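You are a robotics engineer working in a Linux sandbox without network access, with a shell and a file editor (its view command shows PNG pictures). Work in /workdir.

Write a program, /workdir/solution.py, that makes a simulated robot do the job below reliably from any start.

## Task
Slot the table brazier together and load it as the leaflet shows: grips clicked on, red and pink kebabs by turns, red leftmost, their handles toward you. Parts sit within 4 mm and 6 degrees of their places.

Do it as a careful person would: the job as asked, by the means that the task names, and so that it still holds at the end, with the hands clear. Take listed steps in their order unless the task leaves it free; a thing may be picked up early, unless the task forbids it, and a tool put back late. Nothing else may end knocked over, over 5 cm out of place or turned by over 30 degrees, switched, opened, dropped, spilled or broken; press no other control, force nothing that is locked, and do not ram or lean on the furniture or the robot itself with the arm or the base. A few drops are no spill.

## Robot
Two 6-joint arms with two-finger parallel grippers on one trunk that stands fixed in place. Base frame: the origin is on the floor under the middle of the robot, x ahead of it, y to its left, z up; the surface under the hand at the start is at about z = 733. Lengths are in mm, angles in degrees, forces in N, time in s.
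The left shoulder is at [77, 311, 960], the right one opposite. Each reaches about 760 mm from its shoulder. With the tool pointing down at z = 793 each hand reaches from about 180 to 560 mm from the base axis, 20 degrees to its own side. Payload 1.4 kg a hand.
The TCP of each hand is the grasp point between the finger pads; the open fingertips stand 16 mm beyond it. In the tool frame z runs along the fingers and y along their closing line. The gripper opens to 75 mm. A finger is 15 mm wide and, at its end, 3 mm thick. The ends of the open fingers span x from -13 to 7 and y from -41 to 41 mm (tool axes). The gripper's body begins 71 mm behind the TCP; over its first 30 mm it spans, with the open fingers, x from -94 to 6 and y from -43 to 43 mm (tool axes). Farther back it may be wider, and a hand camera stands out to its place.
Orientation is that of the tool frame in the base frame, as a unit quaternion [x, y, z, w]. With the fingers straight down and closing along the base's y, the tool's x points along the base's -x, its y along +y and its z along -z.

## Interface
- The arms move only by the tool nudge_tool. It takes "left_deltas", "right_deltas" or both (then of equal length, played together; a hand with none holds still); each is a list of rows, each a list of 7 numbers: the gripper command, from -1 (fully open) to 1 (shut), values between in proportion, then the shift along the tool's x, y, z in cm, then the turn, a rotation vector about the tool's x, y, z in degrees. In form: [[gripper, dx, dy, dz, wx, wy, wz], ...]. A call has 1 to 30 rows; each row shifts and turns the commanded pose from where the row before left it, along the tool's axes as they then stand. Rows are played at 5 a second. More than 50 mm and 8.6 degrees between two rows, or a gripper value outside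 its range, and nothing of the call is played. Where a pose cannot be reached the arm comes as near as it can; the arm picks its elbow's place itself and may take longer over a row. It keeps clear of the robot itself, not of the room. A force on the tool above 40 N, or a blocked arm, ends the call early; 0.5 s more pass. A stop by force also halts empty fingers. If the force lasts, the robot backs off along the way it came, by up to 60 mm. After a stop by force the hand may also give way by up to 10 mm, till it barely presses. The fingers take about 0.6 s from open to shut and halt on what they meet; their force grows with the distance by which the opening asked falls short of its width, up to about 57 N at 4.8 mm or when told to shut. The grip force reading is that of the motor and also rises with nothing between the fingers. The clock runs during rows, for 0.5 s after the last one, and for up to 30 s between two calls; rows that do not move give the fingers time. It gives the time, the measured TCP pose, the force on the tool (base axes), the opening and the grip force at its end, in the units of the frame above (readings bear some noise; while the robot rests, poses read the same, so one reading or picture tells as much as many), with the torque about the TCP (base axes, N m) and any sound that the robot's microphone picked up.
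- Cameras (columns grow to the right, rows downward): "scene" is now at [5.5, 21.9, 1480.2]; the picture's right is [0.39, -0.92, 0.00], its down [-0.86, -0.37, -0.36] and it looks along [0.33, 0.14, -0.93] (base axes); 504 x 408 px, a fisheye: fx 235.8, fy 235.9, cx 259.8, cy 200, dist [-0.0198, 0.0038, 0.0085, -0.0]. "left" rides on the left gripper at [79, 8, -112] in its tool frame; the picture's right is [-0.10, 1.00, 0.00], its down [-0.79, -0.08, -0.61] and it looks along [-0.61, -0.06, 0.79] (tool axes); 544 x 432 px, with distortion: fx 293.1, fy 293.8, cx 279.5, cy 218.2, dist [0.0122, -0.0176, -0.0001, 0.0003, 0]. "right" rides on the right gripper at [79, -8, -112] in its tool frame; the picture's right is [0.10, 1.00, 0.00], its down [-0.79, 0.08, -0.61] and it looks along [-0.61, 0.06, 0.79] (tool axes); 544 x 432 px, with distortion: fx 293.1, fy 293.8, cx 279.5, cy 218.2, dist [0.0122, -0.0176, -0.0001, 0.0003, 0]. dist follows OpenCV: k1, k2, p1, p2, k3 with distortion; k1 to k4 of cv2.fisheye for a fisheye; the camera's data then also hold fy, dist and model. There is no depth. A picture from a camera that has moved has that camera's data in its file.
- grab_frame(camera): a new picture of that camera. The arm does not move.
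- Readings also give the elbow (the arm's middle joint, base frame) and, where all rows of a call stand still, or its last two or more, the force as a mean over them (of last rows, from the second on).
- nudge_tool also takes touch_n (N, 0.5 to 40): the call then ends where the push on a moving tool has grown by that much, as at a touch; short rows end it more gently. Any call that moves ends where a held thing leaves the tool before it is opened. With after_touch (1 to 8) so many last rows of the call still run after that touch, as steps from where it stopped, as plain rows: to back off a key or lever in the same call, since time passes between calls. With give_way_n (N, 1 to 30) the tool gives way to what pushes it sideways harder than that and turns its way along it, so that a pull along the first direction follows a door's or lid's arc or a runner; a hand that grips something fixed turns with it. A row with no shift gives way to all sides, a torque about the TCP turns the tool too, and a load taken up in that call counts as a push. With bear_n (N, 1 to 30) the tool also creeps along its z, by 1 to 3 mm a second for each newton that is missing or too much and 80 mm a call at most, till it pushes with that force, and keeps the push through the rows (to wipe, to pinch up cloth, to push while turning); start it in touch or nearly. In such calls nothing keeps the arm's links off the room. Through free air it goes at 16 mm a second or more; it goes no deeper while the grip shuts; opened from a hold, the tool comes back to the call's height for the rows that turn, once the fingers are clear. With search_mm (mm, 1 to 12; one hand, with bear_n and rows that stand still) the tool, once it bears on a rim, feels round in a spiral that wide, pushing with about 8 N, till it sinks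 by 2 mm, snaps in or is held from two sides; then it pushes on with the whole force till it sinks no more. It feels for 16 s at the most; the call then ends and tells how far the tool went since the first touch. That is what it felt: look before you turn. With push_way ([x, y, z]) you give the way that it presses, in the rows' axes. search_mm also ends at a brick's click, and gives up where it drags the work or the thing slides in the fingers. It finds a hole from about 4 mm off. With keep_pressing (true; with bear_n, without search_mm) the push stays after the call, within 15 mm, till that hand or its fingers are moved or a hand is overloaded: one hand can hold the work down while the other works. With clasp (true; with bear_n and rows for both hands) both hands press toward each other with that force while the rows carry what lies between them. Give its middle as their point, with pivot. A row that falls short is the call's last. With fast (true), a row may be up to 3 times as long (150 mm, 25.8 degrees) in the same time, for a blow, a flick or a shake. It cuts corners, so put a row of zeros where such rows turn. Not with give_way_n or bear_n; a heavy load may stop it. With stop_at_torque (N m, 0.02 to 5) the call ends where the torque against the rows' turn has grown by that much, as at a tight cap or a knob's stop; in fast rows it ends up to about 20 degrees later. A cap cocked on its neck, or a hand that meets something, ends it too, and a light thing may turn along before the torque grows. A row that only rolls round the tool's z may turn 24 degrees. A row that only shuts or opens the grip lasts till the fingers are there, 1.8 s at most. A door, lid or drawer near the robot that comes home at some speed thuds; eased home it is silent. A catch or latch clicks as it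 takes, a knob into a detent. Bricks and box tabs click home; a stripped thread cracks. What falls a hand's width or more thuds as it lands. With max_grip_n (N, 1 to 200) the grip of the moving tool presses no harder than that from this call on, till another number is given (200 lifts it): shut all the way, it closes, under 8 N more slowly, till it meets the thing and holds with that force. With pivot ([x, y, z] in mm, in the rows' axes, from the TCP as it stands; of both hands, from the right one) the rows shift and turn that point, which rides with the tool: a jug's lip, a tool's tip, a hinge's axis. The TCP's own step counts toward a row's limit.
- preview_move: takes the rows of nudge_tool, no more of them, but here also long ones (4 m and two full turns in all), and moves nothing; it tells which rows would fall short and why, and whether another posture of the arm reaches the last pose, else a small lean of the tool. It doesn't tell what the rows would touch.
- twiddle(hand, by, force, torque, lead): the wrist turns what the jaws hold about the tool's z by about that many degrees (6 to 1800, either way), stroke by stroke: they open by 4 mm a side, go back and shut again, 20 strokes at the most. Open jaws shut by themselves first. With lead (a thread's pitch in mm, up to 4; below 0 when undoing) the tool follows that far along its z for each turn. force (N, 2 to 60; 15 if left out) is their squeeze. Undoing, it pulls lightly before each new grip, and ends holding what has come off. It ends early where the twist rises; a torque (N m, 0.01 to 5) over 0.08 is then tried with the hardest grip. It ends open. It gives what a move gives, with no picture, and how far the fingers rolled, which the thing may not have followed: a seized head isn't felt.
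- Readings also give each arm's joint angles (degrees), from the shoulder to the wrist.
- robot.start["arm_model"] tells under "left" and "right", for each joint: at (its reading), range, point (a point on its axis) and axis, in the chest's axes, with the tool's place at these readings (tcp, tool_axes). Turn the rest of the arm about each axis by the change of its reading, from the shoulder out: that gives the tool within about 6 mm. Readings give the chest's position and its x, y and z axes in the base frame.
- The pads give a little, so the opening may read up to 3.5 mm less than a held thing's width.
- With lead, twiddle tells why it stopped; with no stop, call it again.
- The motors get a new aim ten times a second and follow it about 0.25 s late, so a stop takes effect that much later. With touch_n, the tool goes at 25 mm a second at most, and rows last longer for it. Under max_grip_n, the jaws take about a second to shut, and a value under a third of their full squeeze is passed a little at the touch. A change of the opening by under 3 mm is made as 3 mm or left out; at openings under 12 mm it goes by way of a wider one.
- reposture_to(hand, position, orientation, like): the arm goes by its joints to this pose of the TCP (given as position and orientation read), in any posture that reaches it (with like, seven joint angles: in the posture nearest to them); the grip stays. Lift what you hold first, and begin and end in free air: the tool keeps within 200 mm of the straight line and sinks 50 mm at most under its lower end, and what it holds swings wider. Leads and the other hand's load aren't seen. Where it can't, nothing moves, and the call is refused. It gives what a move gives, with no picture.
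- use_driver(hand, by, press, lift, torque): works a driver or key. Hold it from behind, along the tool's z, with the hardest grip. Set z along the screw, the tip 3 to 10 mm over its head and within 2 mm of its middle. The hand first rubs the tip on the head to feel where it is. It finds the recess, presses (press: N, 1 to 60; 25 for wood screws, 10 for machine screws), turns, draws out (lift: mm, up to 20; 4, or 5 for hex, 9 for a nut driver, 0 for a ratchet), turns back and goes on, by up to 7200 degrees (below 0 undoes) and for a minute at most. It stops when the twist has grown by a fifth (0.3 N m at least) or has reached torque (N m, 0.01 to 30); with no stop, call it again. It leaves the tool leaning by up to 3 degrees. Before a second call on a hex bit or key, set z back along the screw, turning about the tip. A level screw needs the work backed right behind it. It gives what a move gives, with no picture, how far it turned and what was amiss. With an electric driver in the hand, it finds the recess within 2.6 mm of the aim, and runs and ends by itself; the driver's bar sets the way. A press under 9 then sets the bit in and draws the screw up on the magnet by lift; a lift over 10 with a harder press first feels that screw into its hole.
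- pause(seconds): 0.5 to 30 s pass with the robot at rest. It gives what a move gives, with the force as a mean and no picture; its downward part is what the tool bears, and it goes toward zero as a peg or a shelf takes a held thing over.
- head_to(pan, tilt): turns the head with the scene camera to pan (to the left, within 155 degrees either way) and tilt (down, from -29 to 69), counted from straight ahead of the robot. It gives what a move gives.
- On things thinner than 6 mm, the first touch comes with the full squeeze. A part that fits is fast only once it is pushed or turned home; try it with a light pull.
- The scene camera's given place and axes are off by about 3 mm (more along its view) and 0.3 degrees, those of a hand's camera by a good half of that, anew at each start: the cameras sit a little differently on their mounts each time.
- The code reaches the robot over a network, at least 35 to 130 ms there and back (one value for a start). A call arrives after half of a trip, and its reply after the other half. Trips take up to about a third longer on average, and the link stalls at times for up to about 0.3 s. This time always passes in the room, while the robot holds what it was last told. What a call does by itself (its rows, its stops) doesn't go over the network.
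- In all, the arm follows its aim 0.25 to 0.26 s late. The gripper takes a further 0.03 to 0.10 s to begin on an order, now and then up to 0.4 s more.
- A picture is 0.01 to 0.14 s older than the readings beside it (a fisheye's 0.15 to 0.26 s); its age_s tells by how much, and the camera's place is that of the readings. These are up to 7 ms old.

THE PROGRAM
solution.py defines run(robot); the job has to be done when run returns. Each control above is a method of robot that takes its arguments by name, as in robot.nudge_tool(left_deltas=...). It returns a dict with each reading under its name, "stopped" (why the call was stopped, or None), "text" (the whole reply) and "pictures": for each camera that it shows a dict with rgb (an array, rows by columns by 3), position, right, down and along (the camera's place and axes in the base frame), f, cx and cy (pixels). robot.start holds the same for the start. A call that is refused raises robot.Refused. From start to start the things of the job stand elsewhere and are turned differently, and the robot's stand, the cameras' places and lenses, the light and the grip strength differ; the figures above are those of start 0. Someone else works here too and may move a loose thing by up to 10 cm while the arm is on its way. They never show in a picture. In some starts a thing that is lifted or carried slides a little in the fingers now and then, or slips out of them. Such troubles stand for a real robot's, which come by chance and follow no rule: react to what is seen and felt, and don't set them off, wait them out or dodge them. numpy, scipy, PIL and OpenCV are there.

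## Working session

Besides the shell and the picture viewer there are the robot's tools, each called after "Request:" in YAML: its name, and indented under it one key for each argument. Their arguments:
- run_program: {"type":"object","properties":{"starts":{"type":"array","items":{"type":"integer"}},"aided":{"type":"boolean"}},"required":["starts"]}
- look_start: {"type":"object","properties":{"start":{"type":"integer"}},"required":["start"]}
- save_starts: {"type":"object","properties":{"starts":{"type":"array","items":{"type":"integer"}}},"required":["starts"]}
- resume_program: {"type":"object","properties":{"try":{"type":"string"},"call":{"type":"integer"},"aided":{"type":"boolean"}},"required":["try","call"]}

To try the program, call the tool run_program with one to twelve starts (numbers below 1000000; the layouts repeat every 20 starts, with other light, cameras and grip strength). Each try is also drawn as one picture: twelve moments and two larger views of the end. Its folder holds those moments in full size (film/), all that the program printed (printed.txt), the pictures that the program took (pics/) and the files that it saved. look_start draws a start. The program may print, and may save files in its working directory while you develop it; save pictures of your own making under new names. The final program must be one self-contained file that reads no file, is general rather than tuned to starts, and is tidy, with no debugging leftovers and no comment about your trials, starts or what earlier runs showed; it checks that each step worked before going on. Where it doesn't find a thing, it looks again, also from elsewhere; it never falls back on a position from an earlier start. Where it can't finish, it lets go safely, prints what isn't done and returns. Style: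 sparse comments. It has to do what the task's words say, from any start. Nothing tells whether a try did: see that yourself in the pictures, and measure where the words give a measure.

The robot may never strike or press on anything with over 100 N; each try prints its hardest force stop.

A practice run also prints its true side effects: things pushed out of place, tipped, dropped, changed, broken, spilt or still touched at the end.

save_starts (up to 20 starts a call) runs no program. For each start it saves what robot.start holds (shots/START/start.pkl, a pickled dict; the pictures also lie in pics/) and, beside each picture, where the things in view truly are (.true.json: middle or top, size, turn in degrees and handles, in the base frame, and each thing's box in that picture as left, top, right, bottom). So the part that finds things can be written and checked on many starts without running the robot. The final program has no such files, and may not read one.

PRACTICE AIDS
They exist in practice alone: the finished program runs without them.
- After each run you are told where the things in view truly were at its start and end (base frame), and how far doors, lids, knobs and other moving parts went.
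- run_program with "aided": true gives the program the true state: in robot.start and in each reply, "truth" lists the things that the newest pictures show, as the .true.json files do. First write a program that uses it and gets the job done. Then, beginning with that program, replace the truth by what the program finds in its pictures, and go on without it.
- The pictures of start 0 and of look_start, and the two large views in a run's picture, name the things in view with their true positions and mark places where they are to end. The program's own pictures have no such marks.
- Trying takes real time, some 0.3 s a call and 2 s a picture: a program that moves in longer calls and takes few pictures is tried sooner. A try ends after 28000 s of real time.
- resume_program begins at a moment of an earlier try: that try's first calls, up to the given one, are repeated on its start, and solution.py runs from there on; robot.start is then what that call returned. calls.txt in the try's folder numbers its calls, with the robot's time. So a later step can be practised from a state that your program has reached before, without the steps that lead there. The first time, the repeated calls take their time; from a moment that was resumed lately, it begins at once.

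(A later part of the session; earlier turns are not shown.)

Request:
run_program:
  starts: [348,349,350,351,352,353,354,355,356,357,358,359]

```text
start 348: the program ran to its end; ended at 926 s after 544 calls; force stops 0; side effects: none; picture: runs/103_start348/film.png
truly, at the start (base frame, mm): brazier base middle [519.0, 0.0, 747.0], turned -78.0 degrees; brazier end plate middle [550.0, 330.0, 801.0], turned -90.0 degrees; notched side plate middle [440.0, 330.0, 776.0], turned -90.0 degrees; brazier end plate middle [668.0, 365.0, 745.0], turned -57.0 degrees; notched side plate middle [495.0, 330.0, 776.0], turned -90.0 degrees; coal grate middle [346.0, 384.0, 749.0], turned -87.0 degrees; charcoal briquette middle [328.0, 198.0, 749.0], turned 99.0 degrees; charcoal briquette middle [316.0, 22.0, 749.0], turned 86.0 degrees; lamb cube kebab middle [535.0, -266.0, 751.0], turned -100.0 degrees; minced kebab middle [519.0, -358.0, 751.0], turned -100.0 degrees; lamb cube kebab middle [527.0, -312.0, 751.0], turned -100.0 degrees; minced kebab middle [496.0, -497.0, 751.0], turned -100.0 degrees; lamb cube kebab middle [503.0, -451.0, 751.0], turned -100.0 degrees; minced kebab middle [511.0, -405.0, 751.0], turned -100.0 degrees; wooden carrying grip middle [304.0, -88.0, 739.0], turned -142.0 degrees; wooden carrying grip middle [278.0, -228.0, 739.0], turned 148.0 degrees
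truly, at the end (base frame, mm): brazier base middle [487.0, 3.0, 747.0], turned -79.0 degrees; brazier end plate middle [465.0, 123.0, 803.0], turned -169.0 degrees; notched side plate middle [423.0, -8.0, 808.0], turned 101.0 degrees; brazier end plate middle [510.0, -117.0, 803.0], turned 11.0 degrees; notched side plate middle [552.0, 15.0, 808.0], turned 101.0 degrees; coal grate middle [487.0, 4.0, 791.0], turned -79.0 degrees; charcoal briquette middle [499.0, -62.0, 795.0], turned 101.0 degrees; charcoal briquette middle [475.0, 70.0, 795.0], turned 101.0 degrees; lamb cube kebab middle [435.0, 90.0, 839.0], turned -79.0 degrees; minced kebab middle [454.0, -21.0, 839.0], turned -79.0 degrees; lamb cube kebab middle [450.0, 16.0, 839.0], turned -80.0 degrees; minced kebab middle [472.0, -96.0, 839.0], turned -79.0 degrees; lamb cube kebab middle [464.0, -59.0, 839.0], turned -79.0 degrees; minced kebab middle [441.0, 53.0, 839.0], turned -79.0 degrees; wooden carrying grip middle [465.0, 123.0, 863.0], turned -169.0 degrees; wooden carrying grip middle [510.0, -116.0, 863.0], turned 10.0 degrees
setback: pink_kebab3 did not come along
the brazier is assembled and loaded

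start 349: the program ran to its end; ended at 1072 s after 620 calls; force stops 0; side effects: none; picture: runs/103_start349/film.png
truly, at the start (base frame, mm): brazier base middle [524.0, 94.0, 747.0], turned 172.0 degrees; brazier end plate middle [550.0, 380.0, 801.0], turned -90.0 degrees; notched side plate middle [440.0, 380.0, 776.0], turned -90.0 degrees; brazier end plate middle [701.0, 368.0, 744.0], turned -15.0 degrees; notched side plate middle [495.0, 380.0, 776.0], turned -90.0 degrees; coal grate middle [313.0, 384.0, 749.0], turned -87.0 degrees; charcoal briquette middle [302.0, 96.0, 749.0], turned -4.0 degrees; charcoal briquette middle [398.0, -73.0, 749.0], turned -175.0 degrees; lamb cube kebab middle [500.0, -198.0, 751.0], turned -88.0 degrees; minced kebab middle [503.0, -292.0, 751.0], turned -88.0 degrees; lamb cube kebab middle [501.0, -245.0, 751.0], turned -88.0 degrees; minced kebab middle [507.0, -433.0, 751.0], turned -88.0 degrees; lamb cube kebab middle [506.0, -386.0, 751.0], turned -88.0 degrees; minced kebab middle [504.0, -339.0, 751.0], turned -88.0 degrees; wooden carrying grip middle [293.0, -184.0, 739.0], turned 33.0 degrees; wooden carrying grip middle [311.0, -321.0, 739.0], turned 110.0 degrees
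truly, at the end (base frame, mm): brazier base middle [494.0, 46.0, 747.0], turned 98.0 degrees; brazier end plate middle [478.0, 167.0, 803.0], turned -172.0 degrees; notched side plate middle [429.0, 37.0, 808.0], turned 98.0 degrees; brazier end plate middle [510.0, -75.0, 803.0], turned 8.0 degrees; notched side plate middle [558.0, 54.0, 808.0], turned 98.0 degrees; coal grate middle [494.0, 46.0, 791.0], turned -82.0 degrees; charcoal briquette middle [504.0, -22.0, 795.0], turned -82.0 degrees; charcoal briquette middle [485.0, 113.0, 795.0], turned 98.0 degrees; lamb cube kebab middle [456.0, 60.0, 839.0], turned -82.0 degrees; minced kebab middle [464.0, 21.0, 839.0], turned -82.0 degrees; lamb cube kebab middle [448.0, 135.0, 839.0], turned -82.0 degrees; minced kebab middle [454.0, 98.0, 839.0], turned -82.0 degrees; lamb cube kebab middle [464.0, -16.0, 839.0], turned -82.0 degrees; minced kebab middle [473.0, -53.0, 839.0], turned -82.0 degrees; wooden carrying grip middle [478.0, 166.0, 863.0], turned -172.0 degrees; wooden carrying grip middle [510.0, -75.0, 863.0], turned 8.0 degrees
the brazier is assembled and loaded

start 350: the program ran to its end; ended at 906 s after 546 calls; force stops 0; side effects: none; picture: runs/103_start350/film.png
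truly, at the start (base frame, mm): brazier base middle [439.0, 113.0, 747.0], turned -93.0 degrees; brazier end plate middle [500.0, 430.0, 801.0], turned -90.0 degrees; notched side plate middle [390.0, 430.0, 776.0], turned -90.0 degrees; brazier end plate middle [652.0, 434.0, 795.0], turned 22.0 degrees; notched side plate middle [445.0, 430.0, 776.0], turned -90.0 degrees; coal grate middle [259.0, 447.0, 749.0], turned -89.0 degrees; charcoal briquette middle [264.0, 214.0, 749.0], turned -97.0 degrees; charcoal briquette middle [273.0, 75.0, 749.0], turned 124.0 degrees; lamb cube kebab middle [468.0, -134.0, 751.0], turned -96.0 degrees; minced kebab middle [459.0, -227.0, 751.0], turned -96.0 degrees; lamb cube kebab middle [463.0, -181.0, 751.0], turned -96.0 degrees; minced kebab middle [444.0, -368.0, 751.0], turned -96.0 degrees; lamb cube kebab middle [449.0, -321.0, 751.0], turned -96.0 degrees; minced kebab middle [454.0, -274.0, 751.0], turned -96.0 degrees; wooden carrying grip middle [269.0, -36.0, 739.0], turned -177.0 degrees; wooden carrying grip middle [249.0, -222.0, 739.0], turned 25.0 degrees
truly, at the end (base frame, mm): brazier base middle [463.0, 94.0, 747.0], turned -87.0 degrees; brazier end plate middle [455.0, 216.0, 803.0], turned -177.0 degrees; notched side plate middle [398.0, 90.0, 808.0], turned 94.0 degrees; brazier end plate middle [471.0, -28.0, 803.0], turned 3.0 degrees; notched side plate middle [528.0, 98.0, 808.0], turned -86.0 degrees; coal grate middle [463.0, 94.0, 791.0], turned -86.0 degrees; charcoal briquette middle [467.0, 26.0, 795.0], turned -87.0 degrees; charcoal briquette middle [460.0, 162.0, 795.0], turned 94.0 degrees; lamb cube kebab middle [422.0, 187.0, 839.0], turned -86.0 degrees; minced kebab middle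 [425.0, 148.0, 839.0], turned -87.0 degrees; lamb cube kebab middle [432.0, 35.0, 839.0], turned -87.0 degrees; minced kebab middle [435.0, -2.0, 839.0], turned -86.0 degrees; lamb cube kebab middle [426.0, 110.0, 839.0], turned -87.0 degrees; minced kebab middle [430.0, 72.0, 839.0], turned -87.0 degrees; wooden carrying grip middle [455.0, 215.0, 863.0], turned -177.0 degrees; wooden carrying grip middle [471.0, -28.0, 863.0], turned -176.0 degrees
setback: lost sight of grip1
the brazier is assembled and loaded

start 351: the program ran to its end; ended at 1021 s after 591 calls; force stops 0; side effects: none; picture: runs/103_start351/film.png
truly, at the start (base frame, mm): brazier base middle [528.0, 110.0, 747.0], turned -85.0 degrees; brazier end plate middle [550.0, 430.0, 801.0], turned -90.0 degrees; notched side plate middle [440.0, 430.0, 776.0], turned -90.0 degrees; brazier end plate middle [721.0, 449.0, 744.0], turned -101.0 degrees; notched side plate middle [495.0, 430.0, 776.0], turned -90.0 degrees; coal grate middle [322.0, 449.0, 749.0], turned -92.0 degrees; charcoal briquette middle [309.0, 240.0, 749.0], turned 96.0 degrees; charcoal briquette middle [371.0, 222.0, 749.0], turned -87.0 degrees; lamb cube kebab middle [520.0, -137.0, 751.0], turned -87.0 degrees; minced kebab middle [525.0, -231.0, 751.0], turned -87.0 degrees; lamb cube kebab middle [523.0, -184.0, 751.0], turned -87.0 degrees; minced kebab middle [534.0, -371.0, 751.0], turned -87.0 degrees; lamb cube kebab middle [531.0, -324.0, 751.0], turned -87.0 degrees; minced kebab middle [528.0, -278.0, 751.0], turned -87.0 degrees; wooden carrying grip middle [340.0, -25.0, 739.0], turned -153.0 degrees; wooden carrying grip middle [323.0, -174.0, 746.0], turned -101.0 degrees
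truly, at the end (base frame, mm): brazier base middle [496.0, 82.0, 747.0], turned -79.0 degrees; brazier end plate middle [473.0, 202.0, 803.0], turned -169.0 degrees; notched side plate middle [432.0, 70.0, 808.0], turned 101.0 degrees; brazier end plate middle [518.0, -38.0, 803.0], turned -169.0 degrees; notched side plate middle [559.0, 93.0, 808.0], turned 101.0 degrees; coal grate middle [496.0, 82.0, 791.0], turned -79.0 degrees; charcoal briquette middle [508.0, 15.0, 795.0], turned 101.0 degrees; charcoal briquette middle [483.0, 148.0, 795.0], turned -79.0 degrees; lamb cube kebab middle [470.0, 19.0, 839.0], turned -79.0 degrees; minced kebab middle [480.0, -17.0, 839.0], turned -79.0 degrees; lamb cube kebab middle [443.0, 168.0, 839.0], turned -79.0 degrees; minced kebab middle [449.0, 131.0, 839.0], turned -80.0 degrees; lamb cube kebab middle [457.0, 94.0, 839.0], turned -79.0 degrees; minced kebab middle [465.0, 56.0, 839.0], turned -79.0 degrees; wooden carrying grip middle [518.0, -38.0, 863.0], turned 11.0 degrees; wooden carrying grip middle [473.0, 202.0, 863.0], turned 11.0 degrees
setback: lost sight of base
setback: lost sight of end_plate1
setback: pink_kebab3 has slipped out of the fingers
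the brazier is assembled and loaded

start 352: the program ran to its end; ended at 1227 s after 708 calls; force stops 0; side effects: none; picture: runs/103_start352/film.png
truly, at the start (base frame, mm): brazier base middle [473.0, -1.0, 747.0], turned 86.0 degrees; brazier end plate middle [500.0, 330.0, 801.0], turned -90.0 degrees; notched side plate middle [390.0, 330.0, 776.0], turned -90.0 degrees; brazier end plate middle [668.0, 298.0, 744.0], turned 88.0 degrees; notched side plate middle [445.0, 330.0, 776.0], turned -90.0 degrees; coal grate middle [284.0, 351.0, 749.0], turned -91.0 degrees; charcoal briquette middle [241.0, 88.0, 749.0], turned 134.0 degrees; charcoal briquette middle [268.0, -118.0, 749.0], turned -50.0 degrees; lamb cube kebab middle [441.0, -228.0, 751.0], turned -87.0 degrees; minced kebab middle [446.0, -322.0, 751.0], turned -87.0 degrees; lamb cube kebab middle [444.0, -275.0, 751.0], turned -87.0 degrees; minced kebab middle [455.0, -462.0, 751.0], turned -87.0 degrees; lamb cube kebab middle [452.0, -415.0, 751.0], turned -87.0 degrees; minced kebab middle [449.0, -368.0, 751.0], turned -87.0 degrees; wooden carrying grip middle [230.0, -224.0, 739.0], turned -77.0 degrees; wooden carrying grip middle [239.0, -435.0, 739.0], turned 37.0 degrees
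truly, at the end (base frame, mm): brazier base middle [418.0, 22.0, 747.0], turned 92.0 degrees; brazier end plate middle [412.0, 144.0, 803.0], turned -178.0 degrees; notched side plate middle [352.0, 21.0, 808.0], turned 92.0 degrees; brazier end plate middle [422.0, -99.0, 804.0], turned 2.0 degrees; notched side plate middle [482.0, 25.0, 808.0], turned 92.0 degrees; coal grate middle [418.0, 23.0, 791.0], turned -88.0 degrees; charcoal briquette middle [420.0, -45.0, 795.0], turned -88.0 degrees; charcoal briquette middle [415.0, 90.0, 795.0], turned 92.0 degrees; lamb cube kebab middle [382.0, 41.0, 839.0], turned -88.0 degrees; minced kebab middle [385.0, 3.0, 839.0], turned -88.0 degrees; lamb cube kebab middle [385.0, -36.0, 839.0], turned -87.0 degrees; minced kebab middle [389.0, -73.0, 839.0], turned -88.0 degrees; lamb cube kebab middle [379.0, 116.0, 839.0], turned -88.0 degrees; minced kebab middle [380.0, 79.0, 839.0], turned -88.0 degrees; wooden carrying grip middle [422.0, -98.0, 863.0], turned 3.0 degrees; wooden carrying grip middle [413.0, 144.0, 863.0], turned 2.0 degrees
setback: lost sight of base
the brazier is assembled and loaded

start 353: the program ran to its end; ended at 999 s after 577 calls; force stops 0; side effects: none; picture: runs/103_start353/film.png
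truly, at the start (base frame, mm): brazier base middle [493.0, 85.0, 747.0], turned -91.0 degrees; brazier end plate middle [484.0, 408.0, 801.0], turned 87.0 degrees; notched side plate middle [390.0, 430.0, 776.0], turned -90.0 degrees; brazier end plate middle [690.0, 451.0, 744.0], turned -127.0 degrees; notched side plate middle [445.0, 430.0, 776.0], turned -90.0 degrees; coal grate middle [263.0, 472.0, 749.0], turned -86.0 degrees; charcoal briquette middle [304.0, 218.0, 749.0], turned -64.0 degrees; charcoal briquette middle [312.0, -7.0, 749.0], turned 77.0 degrees; lamb cube kebab middle [471.0, -147.0, 751.0], turned -84.0 degrees; minced kebab middle [481.0, -240.0, 751.0], turned -84.0 degrees; lamb cube kebab middle [476.0, -193.0, 751.0], turned -84.0 degrees; minced kebab middle [495.0, -381.0, 751.0], turned -84.0 degrees; lamb cube kebab middle [490.0, -334.0, 751.0], turned -84.0 degrees; minced kebab middle [485.0, -287.0, 751.0], turned -84.0 degrees; wooden carrying grip middle [231.0, -12.0, 739.0], turned 81.0 degrees; wooden carrying grip middle [278.0, -148.0, 746.0], turned -64.0 degrees
truly, at the end (base frame, mm): brazier base middle [480.0, 80.0, 747.0], turned -92.0 degrees; brazier end plate middle [484.0, 202.0, 803.0], turned -2.0 degrees; notched side plate middle [415.0, 82.0, 808.0], turned 88.0 degrees; brazier end plate middle [477.0, -42.0, 803.0], turned 178.0 degrees; notched side plate middle [546.0, 78.0, 808.0], turned 88.0 degrees; coal grate middle [480.0, 80.0, 791.0], turned -92.0 degrees; charcoal briquette middle [481.0, 147.0, 795.0], turned -92.0 degrees; charcoal briquette middle [478.0, 9.0, 795.0], turned 88.0 degrees; lamb cube kebab middle [448.0, 176.0, 839.0], turned -91.0 degrees; minced kebab middle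 [443.0, -14.0, 839.0], turned -92.0 degrees; lamb cube kebab middle [446.0, 100.0, 839.0], turned -92.0 degrees; minced kebab middle [447.0, 138.0, 839.0], turned -92.0 degrees; lamb cube kebab middle [443.0, 24.0, 839.0], turned -92.0 degrees; minced kebab middle [445.0, 62.0, 839.0], turned -92.0 degrees; wooden carrying grip middle [477.0, -42.0, 863.0], turned -2.0 degrees; wooden carrying grip middle [484.0, 201.0, 863.0], turned -2.0 degrees
setback: pink_kebab2 has slipped out of the fingers
the brazier is assembled and loaded

start 354: the program ran to its end; ended at 826 s after 483 calls; force stops 0; side effects: none; picture: runs/103_start354/film.png
truly, at the start (base frame, mm): brazier base middle [507.0, 110.0, 747.0], turned -88.0 degrees; brazier end plate middle [550.0, 430.0, 801.0], turned -90.0 degrees; notched side plate middle [440.0, 430.0, 776.0], turned -90.0 degrees; brazier end plate middle [605.0, 430.0, 801.0], turned -90.0 degrees; notched side plate middle [495.0, 430.0, 776.0], turned -90.0 degrees; coal grate middle [337.0, 403.0, 749.0], turned -88.0 degrees; charcoal briquette middle [317.0, 172.0, 749.0], turned 111.0 degrees; charcoal briquette middle [330.0, -14.0, 749.0], turned 30.0 degrees; lamb cube kebab middle [495.0, -148.0, 751.0], turned -92.0 degrees; minced kebab middle [492.0, -242.0, 751.0], turned -92.0 degrees; lamb cube kebab middle [493.0, -195.0, 751.0], turned -92.0 degrees; minced kebab middle [488.0, -383.0, 751.0], turned -92.0 degrees; lamb cube kebab middle [489.0, -336.0, 751.0], turned -92.0 degrees; minced kebab middle [491.0, -289.0, 751.0], turned -92.0 degrees; wooden carrying grip middle [304.0, -167.0, 739.0], turned 66.0 degrees; wooden carrying grip middle [281.0, -275.0, 746.0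], turned -63.0 degrees
truly, at the end (base frame, mm): brazier base middle [499.0, 88.0, 747.0], turned -78.0 degrees; brazier end plate middle [473.0, 207.0, 803.0], turned 12.0 degrees; notched side plate middle [435.0, 75.0, 808.0], turned 102.0 degrees; brazier end plate middle [524.0, -31.0, 803.0], turned -168.0 degrees; notched side plate middle [563.0, 101.0, 808.0], turned 102.0 degrees; coal grate middle [499.0, 89.0, 791.0], turned -78.0 degrees; charcoal briquette middle [485.0, 154.0, 795.0], turned 102.0 degrees; charcoal briquette middle [513.0, 20.0, 795.0], turned -78.0 degrees; lamb cube kebab middle [444.0, 174.0, 839.0], turned -78.0 degrees; minced kebab middle [455.0, 137.0, 839.0], turned -78.0 degrees; lamb cube kebab middle [461.0, 99.0, 839.0], turned -78.0 degrees; minced kebab middle [467.0, 62.0, 839.0], turned -78.0 degrees; lamb cube kebab middle [476.0, 25.0, 839.0], turned -78.0 degrees; minced kebab middle [485.0, -12.0, 839.0], turned -78.0 degrees; wooden carrying grip middle [524.0, -31.0, 863.0], turned -168.0 degrees; wooden carrying grip middle [473.0, 207.0, 863.0], turned 12.0 degrees
the brazier is assembled and loaded

start 355: the program ran to its end; ended at 959 s after 577 calls; force stops 0; side effects: none; picture: runs/103_start355/film.png
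truly, at the start (base frame, mm): brazier base middle [516.0, 77.0, 747.0], turned -172.0 degrees; brazier end plate middle [550.0, 380.0, 801.0], turned -90.0 degrees; notched side plate middle [440.0, 380.0, 776.0], turned -90.0 degrees; brazier end plate middle [681.0, 407.0, 744.0], turned -63.0 degrees; notched side plate middle [495.0, 380.0, 776.0], turned -90.0 degrees; coal grate middle [327.0, 332.0, 749.0], turned 90.0 degrees; charcoal briquette middle [292.0, 134.0, 749.0], turned 95.0 degrees; charcoal briquette middle [303.0, -223.0, 749.0], turned 88.0 degrees; lamb cube kebab middle [487.0, -159.0, 751.0], turned -74.0 degrees; minced kebab middle [513.0, -250.0, 751.0], turned -74.0 degrees; lamb cube kebab middle [500.0, -205.0, 751.0], turned -74.0 degrees; minced kebab middle [551.0, -386.0, 751.0], turned -74.0 degrees; lamb cube kebab middle [539.0, -340.0, 751.0], turned -74.0 degrees; minced kebab middle [526.0, -295.0, 751.0], turned -74.0 degrees; wooden carrying grip middle [285.0, -68.0, 739.0], turned -127.0 degrees; wooden carrying grip middle [264.0, -321.0, 746.0], turned -91.0 degrees
truly, at the end (base frame, mm): brazier base middle [491.0, 60.0, 747.0], turned -79.0 degrees; brazier end plate middle [466.0, 179.0, 803.0], turned -169.0 degrees; notched side plate middle [427.0, 47.0, 808.0], turned 102.0 degrees; brazier end plate middle [515.0, -59.0, 803.0], turned 11.0 degrees; notched side plate middle [554.0, 73.0, 808.0], turned 102.0 degrees; coal grate middle [491.0, 61.0, 791.0], turned 101.0 degrees; charcoal briquette middle [477.0, 127.0, 795.0], turned 101.0 degrees; charcoal briquette middle [504.0, -6.0, 795.0], turned 101.0 degrees; lamb cube kebab middle [437.0, 146.0, 839.0], turned -79.0 degrees; minced kebab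 middle [460.0, 34.0, 839.0], turned -79.0 degrees; lamb cube kebab middle [453.0, 71.0, 839.0], turned -79.0 degrees; minced kebab middle [477.0, -39.0, 839.0], turned -78.0 degrees; lamb cube kebab middle [466.0, -4.0, 839.0], turned -79.0 degrees; minced kebab middle [445.0, 110.0, 839.0], turned -78.0 degrees; wooden carrying grip middle [466.0, 179.0, 863.0], turned -168.0 degrees; wooden carrying grip middle [515.0, -59.0, 863.0], turned 12.0 degrees
setback: lost sight of grip2
setback: pink_kebab1 did not come along
the brazier is assembled and loaded

start 356: the program ran to its end; ended at 1027 s after 588 calls; force stops 0; side effects: none; picture: runs/103_start356/film.png
truly, at the start (base frame, mm): brazier base middle [531.0, 50.0, 747.0], turned -94.0 degrees; brazier end plate middle [663.0, 389.0, 749.0], turned 91.0 degrees; notched side plate middle [440.0, 380.0, 776.0], turned -90.0 degrees; brazier end plate middle [620.0, 495.0, 759.0], turned -89.0 degrees; notched side plate middle [495.0, 380.0, 776.0], turned -90.0 degrees; coal grate middle [322.0, 345.0, 749.0], turned -86.0 degrees; charcoal briquette middle [305.0, 74.0, 749.0], turned 28.0 degrees; charcoal briquette middle [359.0, -66.0, 749.0], turned -111.0 degrees; lamb cube kebab middle [493.0, -205.0, 751.0], turned -78.0 degrees; minced kebab middle [512.0, -297.0, 751.0], turned -78.0 degrees; lamb cube kebab middle [503.0, -251.0, 751.0], turned -78.0 degrees; minced kebab middle [540.0, -435.0, 751.0], turned -78.0 degrees; lamb cube kebab middle [531.0, -389.0, 751.0], turned -78.0 degrees; minced kebab middle [521.0, -343.0, 751.0], turned -78.0 degrees; wooden carrying grip middle [280.0, -121.0, 746.0], turned -99.0 degrees; wooden carrying grip middle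 [291.0, -287.0, 746.0], turned -64.0 degrees
truly, at the end (base frame, mm): brazier base middle [491.0, 55.0, 747.0], turned -80.0 degrees; brazier end plate middle [511.0, -65.0, 803.0], turned 10.0 degrees; notched side plate middle [427.0, 44.0, 808.0], turned 100.0 degrees; brazier end plate middle [470.0, 175.0, 803.0], turned -170.0 degrees; notched side plate middle [555.0, 66.0, 808.0], turned 100.0 degrees; coal grate middle [490.0, 57.0, 791.0], turned -81.0 degrees; charcoal briquette middle [502.0, -11.0, 795.0], turned 100.0 degrees; charcoal briquette middle [479.0, 123.0, 795.0], turned -80.0 degrees; lamb cube kebab middle [455.0, 68.0, 839.0], turned -80.0 degrees; minced kebab middle [446.0, 105.0, 839.0], turned -80.0 degrees; lamb cube kebab middle [466.0, -8.0, 839.0], turned -80.0 degrees; minced kebab middle [474.0, -44.0, 839.0], turned -80.0 degrees; lamb cube kebab middle [441.0, 142.0, 839.0], turned -80.0 degrees; minced kebab middle [461.0, 31.0, 839.0], turned -80.0 degrees; wooden carrying grip middle [470.0, 175.0, 863.0], turned 10.0 degrees; wooden carrying grip middle [511.0, -65.0, 863.0], turned 10.0 degrees
the brazier is assembled and loaded

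start 357: the program ran to its end; ended at 1052 s after 604 calls; force stops 0; side effects: none; picture: runs/103_start357/film.png
truly, at the start (base frame, mm): brazier base middle [491.0, 90.0, 747.0], turned -86.0 degrees; brazier end plate middle [586.0, 416.0, 768.0], turned 89.0 degrees; notched side plate middle [390.0, 430.0, 776.0], turned -90.0 degrees; brazier end plate middle [666.0, 442.0, 744.0], turned -91.0 degrees; notched side plate middle [445.0, 430.0, 776.0], turned -90.0 degrees; coal grate middle [283.0, 458.0, 749.0], turned 71.0 degrees; charcoal briquette middle [303.0, 169.0, 749.0], turned 125.0 degrees; charcoal briquette middle [253.0, 55.0, 749.0], turned 5.0 degrees; lamb cube kebab middle [447.0, -130.0, 751.0], turned -90.0 degrees; minced kebab middle [447.0, -224.0, 751.0], turned -90.0 degrees; lamb cube kebab middle [447.0, -177.0, 751.0], turned -90.0 degrees; minced kebab middle [448.0, -365.0, 751.0], turned -90.0 degrees; lamb cube kebab middle [448.0, -318.0, 751.0], turned -90.0 degrees; minced kebab middle [448.0, -271.0, 751.0], turned -90.0 degrees; wooden carrying grip middle [240.0, -21.0, 739.0], turned 140.0 degrees; wooden carrying grip middle [241.0, -164.0, 739.0], turned 149.0 degrees
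truly, at the end (base frame, mm): brazier base middle [478.0, 92.0, 747.0], turned -86.0 degrees; brazier end plate middle [470.0, 214.0, 803.0], turned 4.0 degrees; notched side plate middle [413.0, 87.0, 808.0], turned 94.0 degrees; brazier end plate middle [487.0, -29.0, 803.0], turned -176.0 degrees; notched side plate middle [543.0, 97.0, 808.0], turned 94.0 degrees; coal grate middle [477.0, 94.0, 791.0], turned 94.0 degrees; charcoal briquette middle [473.0, 161.0, 795.0], turned 94.0 degrees; charcoal briquette middle [482.0, 24.0, 795.0], turned -86.0 degrees; lamb cube kebab middle [437.0, 185.0, 839.0], turned -86.0 degrees; minced kebab middle [444.0, 71.0, 839.0], turned -86.0 degrees; lamb cube kebab middle [442.0, 109.0, 839.0], turned -86.0 degrees; minced kebab middle [441.0, 147.0, 839.0], turned -86.0 degrees; lamb cube kebab middle [446.0, 33.0, 839.0], turned -86.0 degrees; minced kebab middle [449.0, -4.0, 839.0], turned -86.0 degrees; wooden carrying grip middle [470.0, 214.0, 863.0], turned -176.0 degrees; wooden carrying grip middle [487.0, -29.0, 863.0], turned -176.0 degrees
setback: no way there
setback: briquette1 has slipped out of the fingers
the brazier is assembled and loaded

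start 358: the program ran to its end; ended at 1046 s after 622 calls; force stops 0; side effects: none; picture: runs/103_start358/film.png
truly, at the start (base frame, mm): brazier base middle [562.0, 18.0, 747.0], turned -91.0 degrees; brazier end plate middle [600.0, 330.0, 801.0], turned -90.0 degrees; notched side plate middle [490.0, 330.0, 776.0], turned -90.0 degrees; brazier end plate middle [717.0, 358.0, 753.0], turned -88.0 degrees; notched side plate middle [545.0, 330.0, 776.0], turned -90.0 degrees; coal grate middle [369.0, 251.0, 749.0], turned -95.0 degrees; charcoal briquette middle [370.0, 94.0, 749.0], turned 175.0 degrees; charcoal briquette middle [379.0, -13.0, 749.0], turned -48.0 degrees; lamb cube kebab middle [528.0, -222.0, 751.0], turned -95.0 degrees; minced kebab middle [520.0, -316.0, 751.0], turned -95.0 degrees; lamb cube kebab middle [524.0, -269.0, 751.0], turned -95.0 degrees; minced kebab middle [508.0, -457.0, 751.0], turned -95.0 degrees; lamb cube kebab middle [512.0, -410.0, 751.0], turned -95.0 degrees; minced kebab middle [516.0, -363.0, 751.0], turned -95.0 degrees; wooden carrying grip middle [319.0, -190.0, 739.0], turned 95.0 degrees; wooden carrying grip middle [328.0, -313.0, 746.0], turned -76.0 degrees
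truly, at the end (base frame, mm): brazier base middle [462.0, 5.0, 747.0], turned -82.0 degrees; brazier end plate middle [445.0, 125.0, 803.0], turned -172.0 degrees; notched side plate middle [397.0, -4.0, 808.0], turned 98.0 degrees; brazier end plate middle [479.0, -116.0, 803.0], turned -172.0 degrees; notched side plate middle [526.0, 14.0, 808.0], turned 98.0 degrees; coal grate middle [463.0, 4.0, 791.0], turned -82.0 degrees; charcoal briquette middle [453.0, 72.0, 795.0], turned 98.0 degrees; charcoal briquette middle [470.0, -63.0, 795.0], turned -82.0 degrees; lamb cube kebab middle [436.0, -56.0, 839.0], turned -82.0 degrees; minced kebab middle [428.0, -20.0, 839.0], turned -82.0 degrees; lamb cube kebab middle [413.0, 94.0, 839.0], turned -82.0 degrees; minced kebab middle [441.0, -94.0, 839.0], turned -82.0 degrees; lamb cube kebab middle [423.0, 18.0, 839.0], turned -82.0 degrees; minced kebab middle [421.0, 56.0, 839.0], turned -82.0 degrees; wooden carrying grip middle [479.0, -116.0, 863.0], turned 8.0 degrees; wooden carrying grip middle [445.0, 125.0, 863.0], turned 8.0 degrees
setback: grate has slipped out of the fingers
the brazier is assembled and loaded

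start 359: the program ran to its end; ended at 1063 s after 606 calls; force stops 0; side effects: none; picture: runs/103_start359/film.png
truly, at the start (base frame, mm): brazier base middle [527.0, 58.0, 747.0], turned -93.0 degrees; brazier end plate middle [550.0, 380.0, 801.0], turned -90.0 degrees; notched side plate middle [440.0, 380.0, 776.0], turned -90.0 degrees; brazier end plate middle [688.0, 409.0, 744.0], turned -76.0 degrees; notched side plate middle [495.0, 380.0, 776.0], turned -90.0 degrees; coal grate middle [319.0, 430.0, 749.0], turned -88.0 degrees; charcoal briquette middle [360.0, -56.0, 749.0], turned 69.0 degrees; charcoal briquette middle [299.0, 97.0, 749.0], turned 174.0 degrees; lamb cube kebab middle [504.0, -218.0, 751.0], turned -84.0 degrees; minced kebab middle [514.0, -312.0, 751.0], turned -84.0 degrees; lamb cube kebab middle [509.0, -265.0, 751.0], turned -84.0 degrees; minced kebab middle [528.0, -452.0, 751.0], turned -84.0 degrees; lamb cube kebab middle [523.0, -405.0, 751.0], turned -84.0 degrees; minced kebab middle [519.0, -358.0, 751.0], turned -84.0 degrees; wooden carrying grip middle [308.0, -206.0, 739.0], turned 64.0 degrees; wooden carrying grip middle [273.0, -313.0, 746.0], turned -94.0 degrees
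truly, at the end (base frame, mm): brazier base middle [483.0, 50.0, 747.0], turned -88.0 degrees; brazier end plate middle [480.0, 172.0, 803.0], turned -179.0 degrees; notched side plate middle [418.0, 49.0, 808.0], turned 92.0 degrees; brazier end plate middle [487.0, -72.0, 803.0], turned 2.0 degrees; notched side plate middle [548.0, 52.0, 808.0], turned 92.0 degrees; coal grate middle [483.0, 51.0, 791.0], turned -89.0 degrees; charcoal briquette middle [480.0, 119.0, 795.0], turned 91.0 degrees; charcoal briquette middle [485.0, -19.0, 795.0], turned -89.0 degrees; lamb cube kebab middle [448.0, 68.0, 839.0], turned -89.0 degrees; minced kebab middle [448.0, 30.0, 839.0], turned -88.0 degrees; lamb cube kebab middle [449.0, -7.0, 839.0], turned -88.0 degrees; minced kebab middle [448.0, 106.0, 839.0], turned -89.0 degrees; lamb cube kebab middle [445.0, 144.0, 839.0], turned -89.0 degrees; minced kebab middle [453.0, -45.0, 839.0], turned -89.0 degrees; wooden carrying grip middle [487.0, -71.0, 863.0], turned 1.0 degrees; wooden carrying grip middle [480.0, 172.0, 863.0], turned -178.0 degrees
setback: lost sight of pink_kebab1
the brazier is assembled and loaded
```

```bash
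cd /workdir; python3 dev/measure.py <<'EOF'
348: 487 3 747 -79; 465 123 803 -169; 423 -8 808 101; 510 -117 803 11; 552 15 808 101; 487 4 791 -79; 499 -62 795 101; 475 70 795 101; 435 90 839 -79; 454 -21 839 -79; 450 16 839 -80; 472 -96 839 -79; 464 -59 839 -79; 441 53 839 -79; 465 123 863 -169; 510 -116 863 10
349: 494 46 747 98; 478 167 803 -172; 429 37 808 98; 510 -75 803 8; 558 54 808 98; 494 46 791 -82; 504 -22 795 -82; 485 113 795 98; 456 60 839 -82; 464 21 839 -82; 448 135 839 -82; 454 98 839 -82; 464 -16 839 -82; 473 -53 839 -82; 478 166 863 -172; 510 -75 863 8
350: 463 94 747 -87; 455 216 803 -177; 398 90 808 94; 471 -28 803 3; 528 98 808 -86; 463 94 791 -86; 467 26 795 -87; 460 162 795 94; 422 187 839 -86; 425 148 839 -87; 432 35 839 -87; 435 -2 839 -86; 426 110 839 -87; 430 72 839 -87; 455 215 863 -177; 471 -28 863 -176
351: 496 82 747 -79; 473 202 803 -169; 432 70 808 101; 518 -38 803 -169; 559 93 808 101; 496 82 791 -79; 508 15 795 101; 483 148 795 -79; 470 19 839 -79; 480 -17 839 -79; 443 168 839 -79; 449 131 839 -80; 457 94 839 -79; 465 56 839 -79; 518 -38 863 11; 473 202 863 11
352: 418 22 747 92; 412 144 803 -178; 352 21 808 92; 422 -99 804 2; 482 25 808 92; 418 23 791 -88; 420 -45 795 -88; 415 90 795 92; 382 41 839 -88; 385 3 839 -88; 385 -36 839 -87; 389 -73 839 -88; 379 116 839 -88; 380 79 839 -88; 422 -98 863 3; 413 144 863 2
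353: 480 80 747 -92; 484 202 803 -2; 415 82 808 88; 477 -42 803 178; 546 78 808 88; 480 80 791 -92; 481 147 795 -92; 478 9 795 88; 448 176 839 -91; 443 -14 839 -92; 446 100 839 -92; 447 138 839 -92; 443 24 839 -92; 445 62 839 -92; 477 -42 863 -2; 484 201 863 -2
354: 499 88 747 -78; 473 207 803 12; 435 75 808 102; 524 -31 803 -168; 563 101 808 102; 499 89 791 -78; 485 154 795 102; 513 20 795 -78; 444 174 839 -78; 455 137 839 -78; 461 99 839 -78; 467 62 839 -78; 476 25 839 -78; 485 -12 839 -78; 524 -31 863 -168; 473 207 863 12
355: 491 60 747 -79; 466 179 803 -169; 427 47 808 102; 515 -59 803 11; 554 73 808 102; 491 61 791 101; 477 127 795 101; 504 -6 795 101; 437 146 839 -79; 460 34 839 -79; 453 71 839 -79; 477 -39 839 -78; 466 -4 839 -79; 445 110 839 -78; 466 179 863 -168; 515 -59 863 12
356: 491 55 747 -80; 511 -65 803 10; 427 44 808 100; 470 175 803 -170; 555 66 808 100; 490 57 791 -81; 502 -11 795 100; 479 123 795 -80; 455 68 839 -80; 446 105 839 -80; 466 -8 839 -80; 474 -44 839 -80; 441 142 839 -80; 461 31 839 -80; 470 175 863 10; 511 -65 863 10
357: 478 92 747 -86; 470 214 803 4; 413 87 808 94; 487 -29 803 -176; 543 97 808 94; 477 94 791 94; 473 161 795 94; 482 24 795 -86; 437 185 839 -86; 444 71 839 -86; 442 109 839 -86; 441 147 839 -86; 446 33 839 -86; 449 -4 839 -86; 470 214 863 -176; 487 -29 863 -176
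358: 462 5 747 -82; 445 125 803 -172; 397 -4 808 98; 479 -116 803 -172; 526 14 808 98; 463 4 791 -82; 453 72 795 98; 470 -63 795 -82; 436 -56 839 -82; 428 -20 839 -82; 413 94 839 -82; 441 -94 839 -82; 423 18 839 -82; 421 56 839 -82; 479 -116 863 8; 445 125 863 8
359: 483 50 747 -88; 480 172 803 -179; 418 49 808 92; 487 -72 803 2; 548 52 808 92; 483 51 791 -89; 480 119 795 91; 485 -19 795 -89; 448 68 839 -89; 448 30 839 -88; 449 -7 839 -88; 448 106 839 -89; 445 144 839 -89; 453 -45 839 -89; 487 -71 863 1; 480 172 863 -178
EOF
cmp solution.py bak/solution_ctx26a.py && echo same
grep -n "open(\|pickle\|np.load\|imread\|imwrite\|DEV\|truth\|import " solution.py; grep -n "print(" solution.py; grep -c "#" solution.py; grep -n "#" solution.py
```

```text
348 worst 2.4 mm (pink), 1 deg
349 worst 2.9 mm (red), 0 deg
350 worst 1.5 mm (briq), 1 deg
351 worst 2.2 mm (pink), 1 deg
352 worst 2.5 mm (pink), 1 deg
353 worst 3.0 mm (briq), 1 deg
354 worst 2.2 mm (pink), 0 deg
355 worst 2.5 mm (red), 1 deg
356 worst 2.2 mm (grate), 1 deg
357 worst 2.2 mm (grate), 0 deg
358 worst 2.4 mm (pink), 0 deg
359 worst 2.5 mm (pink), 1 deg
same
2:import contextlib
3:import copy
4:import functools
5:import itertools
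6:from types import SimpleNamespace
8:import cv2
9:import numpy as np
10:from scipy.sparse import coo_matrix
11:from scipy.sparse.csgraph import dijkstra
12:from scipy.spatial import ConvexHull
13:from scipy.spatial.transform import Rotation
2831:    def reopen(self):
2855:        self.reopen()
2863:        self.reopen()
2837:                print(f"{name} does not sit right")
2963:                print(f"setback: {trouble}")
2970:        print("not done: " + ", ".join(left) if left else "the brazier is assembled and loaded")
27
23:# ---------------------------------------------------------------- geometry
110:# ---------------------------------------------------------------- arm
168:# ---------------------------------------------------------------- shapes
170:# Log brightness, log red/green and log green/blue, relative to the table top.
399:# A skewer that has fallen may lie with its blade on edge.
402:# Corners of the finger on the +y side, with its pad at y = 0.
431:# ---------------------------------------------------------------- belief
619:# ---------------------------------------------------------------- vision
623:# Brightness, hue and saturation, weighted so that shadows count for little.
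871:# ---------------------------------------------------------------- search
1104:    # Within the dark brazier, a thing shows by its smooth faces and by edges that are not the brazier's own.
1109:    # Bare metal mirrors the room, so it may have any colour but that of the known things; it may also cover some.
1155:    # A briquette is the same on each of its six faces; how a kebab is rolled hardly shows.
1238:        # A row of notches also fits fairly well one notch farther along.
1300:# ---------------------------------------------------------------- motion
1596:# ---------------------------------------------------------------- looking
1878:# ---------------------------------------------------------------- grasps
1968:    # Mince dents under any grip that could hold the skewer level by its handle. It rolls square to the pads.
2079:# ---------------------------------------------------------------- handling
2158:            # Fingers that keep up a force sink into the thing, so they are halted where they come to rest.
2336:            # Whatever seems to have moved has to agree with the earlier pictures as well.
2375:            # The hand's own camera sees it only from its edge, and would not show how it has slid.
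2387:                # The support rocks in its sockets; the part takes it along to where it stands upright.
2399:                # It would go down beside its sockets just as well.
2427:# ---------------------------------------------------------------- job
2457:# A skewer that is on edge is let go at a slant, from where it tips flat.
2618:                # Pushed by a hand that leans much, a part locks in its guides.
```

View /workdir/runs/103_start359/film.png

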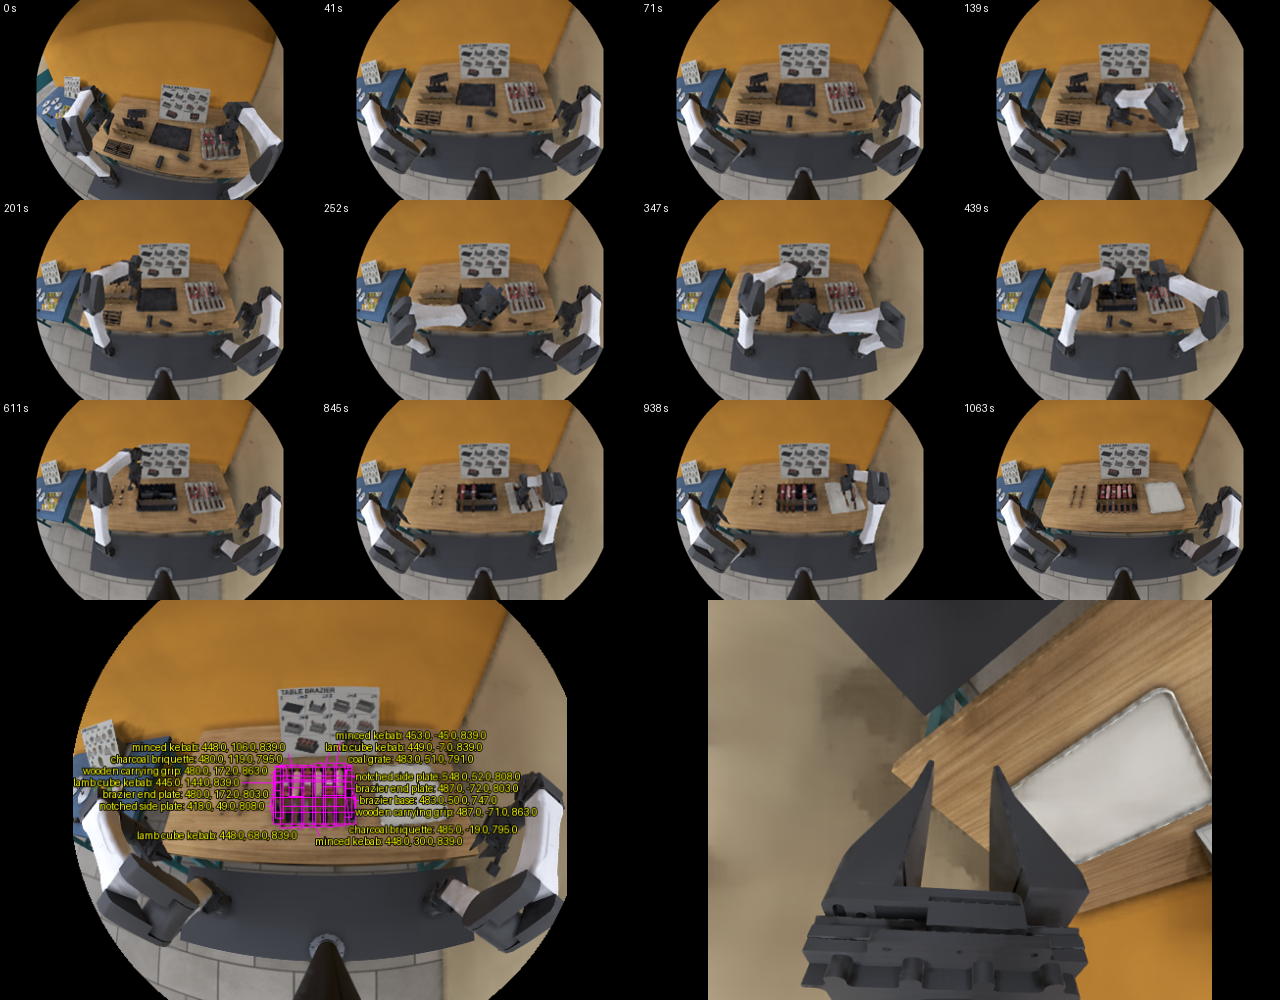

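Request:
run_program:
  starts: [360,361,362,363]

```text
start 360: the program ran to its end; ended at 926 s after 531 calls; force stops 0; side effects: none; picture: runs/104_start360/film.png
truly, at the start (base frame, mm): brazier base middle [517.0, 103.0, 747.0], turned -98.0 degrees; brazier end plate middle [729.0, 313.0, 762.0], turned 85.0 degrees; notched side plate middle [440.0, 430.0, 776.0], turned -90.0 degrees; brazier end plate middle [605.0, 430.0, 801.0], turned -90.0 degrees; notched side plate middle [495.0, 430.0, 776.0], turned -90.0 degrees; coal grate middle [313.0, 433.0, 749.0], turned 81.0 degrees; charcoal briquette middle [309.0, 244.0, 749.0], turned 134.0 degrees; charcoal briquette middle [319.0, -65.0, 749.0], turned 107.0 degrees; lamb cube kebab middle [556.0, -162.0, 751.0], turned -100.0 degrees; minced kebab middle [539.0, -254.0, 751.0], turned -100.0 degrees; lamb cube kebab middle [547.0, -208.0, 751.0], turned -100.0 degrees; minced kebab middle [513.0, -393.0, 751.0], turned -100.0 degrees; lamb cube kebab middle [522.0, -347.0, 751.0], turned -100.0 degrees; minced kebab middle [530.0, -301.0, 751.0], turned -100.0 degrees; wooden carrying grip middle [314.0, -158.0, 739.0], turned 44.0 degrees; wooden carrying grip middle [311.0, -246.0, 739.0], turned 115.0 degrees
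truly, at the end (base frame, mm): brazier base middle [492.0, 80.0, 747.0], turned -88.0 degrees; brazier end plate middle [496.0, -41.0, 803.0], turned 2.0 degrees; notched side plate middle [428.0, 78.0, 808.0], turned 92.0 degrees; brazier end plate middle [489.0, 202.0, 803.0], turned -178.0 degrees; notched side plate middle [558.0, 83.0, 808.0], turned 92.0 degrees; coal grate middle [493.0, 80.0, 791.0], turned 92.0 degrees; charcoal briquette middle [494.0, 11.0, 795.0], turned 92.0 degrees; charcoal briquette middle [490.0, 149.0, 795.0], turned 92.0 degrees; lamb cube kebab middle [455.0, 175.0, 839.0], turned -88.0 degrees; minced kebab middle [457.0, 136.0, 839.0], turned -88.0 degrees; lamb cube kebab middle [457.0, 99.0, 839.0], turned -88.0 degrees; minced kebab middle [513.0, -393.0, 751.0], turned -100.0 degrees; lamb cube kebab middle [458.0, 23.0, 839.0], turned -88.0 degrees; minced kebab middle [267.0, -32.0, 747.0], turned 1.0 degrees; wooden carrying grip middle [489.0, 202.0, 863.0], turned -179.0 degrees; wooden carrying grip middle [496.0, -41.0, 863.0], turned 2.0 degrees
setback: pink_kebab3 did not come along
setback: the move was stopped
setback: the move was stopped
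setback: the move was stopped
setback: the move was stopped
setback: the move was stopped
setback: the move was stopped
setback: the move was stopped
not done: pink_kebab2, pink_kebab3

start 361: the program ran to its end; ended at 1071 s after 610 calls; force stops 0; side effects: none; picture: runs/104_start361/film.png
truly, at the start (base frame, mm): brazier base middle [561.0, -34.0, 747.0], turned 95.0 degrees; brazier end plate middle [550.0, 280.0, 801.0], turned -90.0 degrees; notched side plate middle [440.0, 280.0, 776.0], turned -90.0 degrees; brazier end plate middle [642.0, 371.0, 745.0], turned -62.0 degrees; notched side plate middle [495.0, 280.0, 776.0], turned -90.0 degrees; coal grate middle [350.0, 221.0, 749.0], turned -89.0 degrees; charcoal briquette middle [336.0, -72.0, 749.0], turned 138.0 degrees; charcoal briquette middle [283.0, -157.0, 749.0], turned -166.0 degrees; lamb cube kebab middle [503.0, -303.0, 751.0], turned -83.0 degrees; minced kebab middle [515.0, -397.0, 751.0], turned -83.0 degrees; lamb cube kebab middle [509.0, -350.0, 751.0], turned -83.0 degrees; minced kebab middle [532.0, -537.0, 751.0], turned -83.0 degrees; lamb cube kebab middle [526.0, -490.0, 751.0], turned -83.0 degrees; minced kebab middle [520.0, -443.0, 751.0], turned -83.0 degrees; wooden carrying grip middle [376.0, -173.0, 739.0], turned -2.0 degrees; wooden carrying grip middle [323.0, -462.0, 746.0], turned -102.0 degrees
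truly, at the end (base frame, mm): brazier base middle [467.0, -65.0, 747.0], turned 89.0 degrees; brazier end plate middle [468.0, 57.0, 803.0], turned 179.0 degrees; notched side plate middle [402.0, -64.0, 808.0], turned -91.0 degrees; brazier end plate middle [466.0, -187.0, 803.0], turned -1.0 degrees; notched side plate middle [532.0, -65.0, 808.0], turned -90.0 degrees; coal grate middle [467.0, -64.0, 791.0], turned -91.0 degrees; charcoal briquette middle [466.0, 2.0, 795.0], turned -91.0 degrees; charcoal briquette middle [466.0, -133.0, 795.0], turned -90.0 degrees; lamb cube kebab middle [433.0, 30.0, 839.0], turned -91.0 degrees; minced kebab middle [433.0, -7.0, 839.0], turned -91.0 degrees; lamb cube kebab middle [433.0, -45.0, 839.0], turned -91.0 degrees; minced kebab middle [433.0, -159.0, 839.0], turned -91.0 degrees; lamb cube kebab middle [430.0, -121.0, 839.0], turned -91.0 degrees; minced kebab middle [432.0, -84.0, 839.0], turned -91.0 degrees; wooden carrying grip middle [466.0, -187.0, 863.0], turned 179.0 degrees; wooden carrying grip middle [468.0, 57.0, 863.0], turned -1.0 degrees
the brazier is assembled and loaded

start 362: the program ran to its end; ended at 891 s after 517 calls; force stops 0; side effects: none; picture: runs/104_start362/film.png
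truly, at the start (base frame, mm): brazier base middle [454.0, 22.0, 747.0], turned -91.0 degrees; brazier end plate middle [500.0, 330.0, 801.0], turned -90.0 degrees; notched side plate middle [390.0, 330.0, 776.0], turned -90.0 degrees; brazier end plate middle [630.0, 291.0, 750.0], turned 16.0 degrees; notched side plate middle [445.0, 330.0, 776.0], turned -90.0 degrees; coal grate middle [290.0, 341.0, 749.0], turned 95.0 degrees; charcoal briquette middle [255.0, -1.0, 749.0], turned -130.0 degrees; charcoal briquette middle [251.0, -118.0, 749.0], turned 87.0 degrees; lamb cube kebab middle [434.0, -199.0, 751.0], turned -84.0 degrees; minced kebab middle [444.0, -293.0, 751.0], turned -84.0 degrees; lamb cube kebab middle [439.0, -246.0, 751.0], turned -84.0 degrees; minced kebab middle [458.0, -433.0, 751.0], turned -84.0 degrees; lamb cube kebab middle [453.0, -386.0, 751.0], turned -84.0 degrees; minced kebab middle [449.0, -340.0, 751.0], turned -84.0 degrees; wooden carrying grip middle [236.0, -213.0, 739.0], turned -39.0 degrees; wooden carrying grip middle [243.0, -406.0, 746.0], turned -109.0 degrees
truly, at the end (base frame, mm): brazier base middle [454.0, 22.0, 747.0], turned -91.0 degrees; brazier end plate middle [455.0, 144.0, 803.0], turned 179.0 degrees; notched side plate middle [389.0, 22.0, 808.0], turned 89.0 degrees; brazier end plate middle [452.0, -100.0, 803.0], turned -1.0 degrees; notched side plate middle [519.0, 21.0, 808.0], turned 89.0 degrees; coal grate middle [454.0, 21.0, 791.0], turned 89.0 degrees; charcoal briquette middle [453.0, -46.0, 795.0], turned -91.0 degrees; charcoal briquette middle [452.0, 91.0, 795.0], turned 90.0 degrees; lamb cube kebab middle [418.0, -35.0, 839.0], turned -91.0 degrees; minced kebab middle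 [418.0, -72.0, 839.0], turned -90.0 degrees; lamb cube kebab middle [421.0, 117.0, 839.0], turned -91.0 degrees; minced kebab middle [420.0, 79.0, 839.0], turned -90.0 degrees; lamb cube kebab middle [419.0, 41.0, 839.0], turned -91.0 degrees; minced kebab middle [419.0, 4.0, 839.0], turned -91.0 degrees; wooden carrying grip middle [455.0, 144.0, 863.0], turned 179.0 degrees; wooden carrying grip middle [452.0, -100.0, 863.0], turned -1.0 degrees
setback: lost sight of grip1
setback: red_kebab1 has slipped out of the fingers
the brazier is assembled and loaded

start 363: the program ran to its end; ended at 1001 s after 562 calls; force stops 0; side effects: none; picture: runs/104_start363/film.png
truly, at the start (base frame, mm): brazier base middle [513.0, 92.0, 747.0], turned -85.0 degrees; brazier end plate middle [550.0, 430.0, 801.0], turned -90.0 degrees; notched side plate middle [440.0, 430.0, 776.0], turned -90.0 degrees; brazier end plate middle [753.0, 436.0, 744.0], turned 102.0 degrees; notched side plate middle [495.0, 430.0, 776.0], turned -90.0 degrees; coal grate middle [336.0, 510.0, 749.0], turned -81.0 degrees; charcoal briquette middle [292.0, 153.0, 749.0], turned -103.0 degrees; charcoal briquette middle [337.0, -21.0, 749.0], turned 74.0 degrees; lamb cube kebab middle [525.0, -166.0, 751.0], turned -92.0 degrees; minced kebab middle [522.0, -260.0, 751.0], turned -92.0 degrees; lamb cube kebab middle [524.0, -213.0, 751.0], turned -92.0 degrees; minced kebab middle [518.0, -401.0, 751.0], turned -92.0 degrees; lamb cube kebab middle [519.0, -354.0, 751.0], turned -92.0 degrees; minced kebab middle [521.0, -307.0, 751.0], turned -92.0 degrees; wooden carrying grip middle [293.0, -122.0, 739.0], turned -77.0 degrees; wooden carrying grip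 middle [299.0, -209.0, 739.0], turned 103.0 degrees
truly, at the end (base frame, mm): brazier base middle [501.0, 92.0, 747.0], turned -80.0 degrees; brazier end plate middle [478.0, 211.0, 803.0], turned -169.0 degrees; notched side plate middle [437.0, 80.0, 808.0], turned 100.0 degrees; brazier end plate middle [523.0, -28.0, 803.0], turned -169.0 degrees; notched side plate middle [565.0, 104.0, 808.0], turned 100.0 degrees; coal grate middle [501.0, 92.0, 791.0], turned -80.0 degrees; charcoal briquette middle [514.0, 25.0, 795.0], turned -79.0 degrees; charcoal briquette middle [489.0, 158.0, 795.0], turned 100.0 degrees; lamb cube kebab middle [452.0, 179.0, 839.0], turned -80.0 degrees; minced kebab middle [457.0, 142.0, 839.0], turned -80.0 degrees; lamb cube kebab middle [477.0, 29.0, 839.0], turned -80.0 degrees; minced kebab middle [469.0, 66.0, 839.0], turned -79.0 degrees; lamb cube kebab middle [465.0, 104.0, 839.0], turned -80.0 degrees; minced kebab middle [485.0, -8.0, 839.0], turned -79.0 degrees; wooden carrying grip middle [478.0, 211.0, 863.0], turned -170.0 degrees; wooden carrying grip middle [523.0, -28.0, 863.0], turned 10.0 degrees
setback: pink_kebab2 has slipped out of the fingers
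the brazier is assembled and loaded
```

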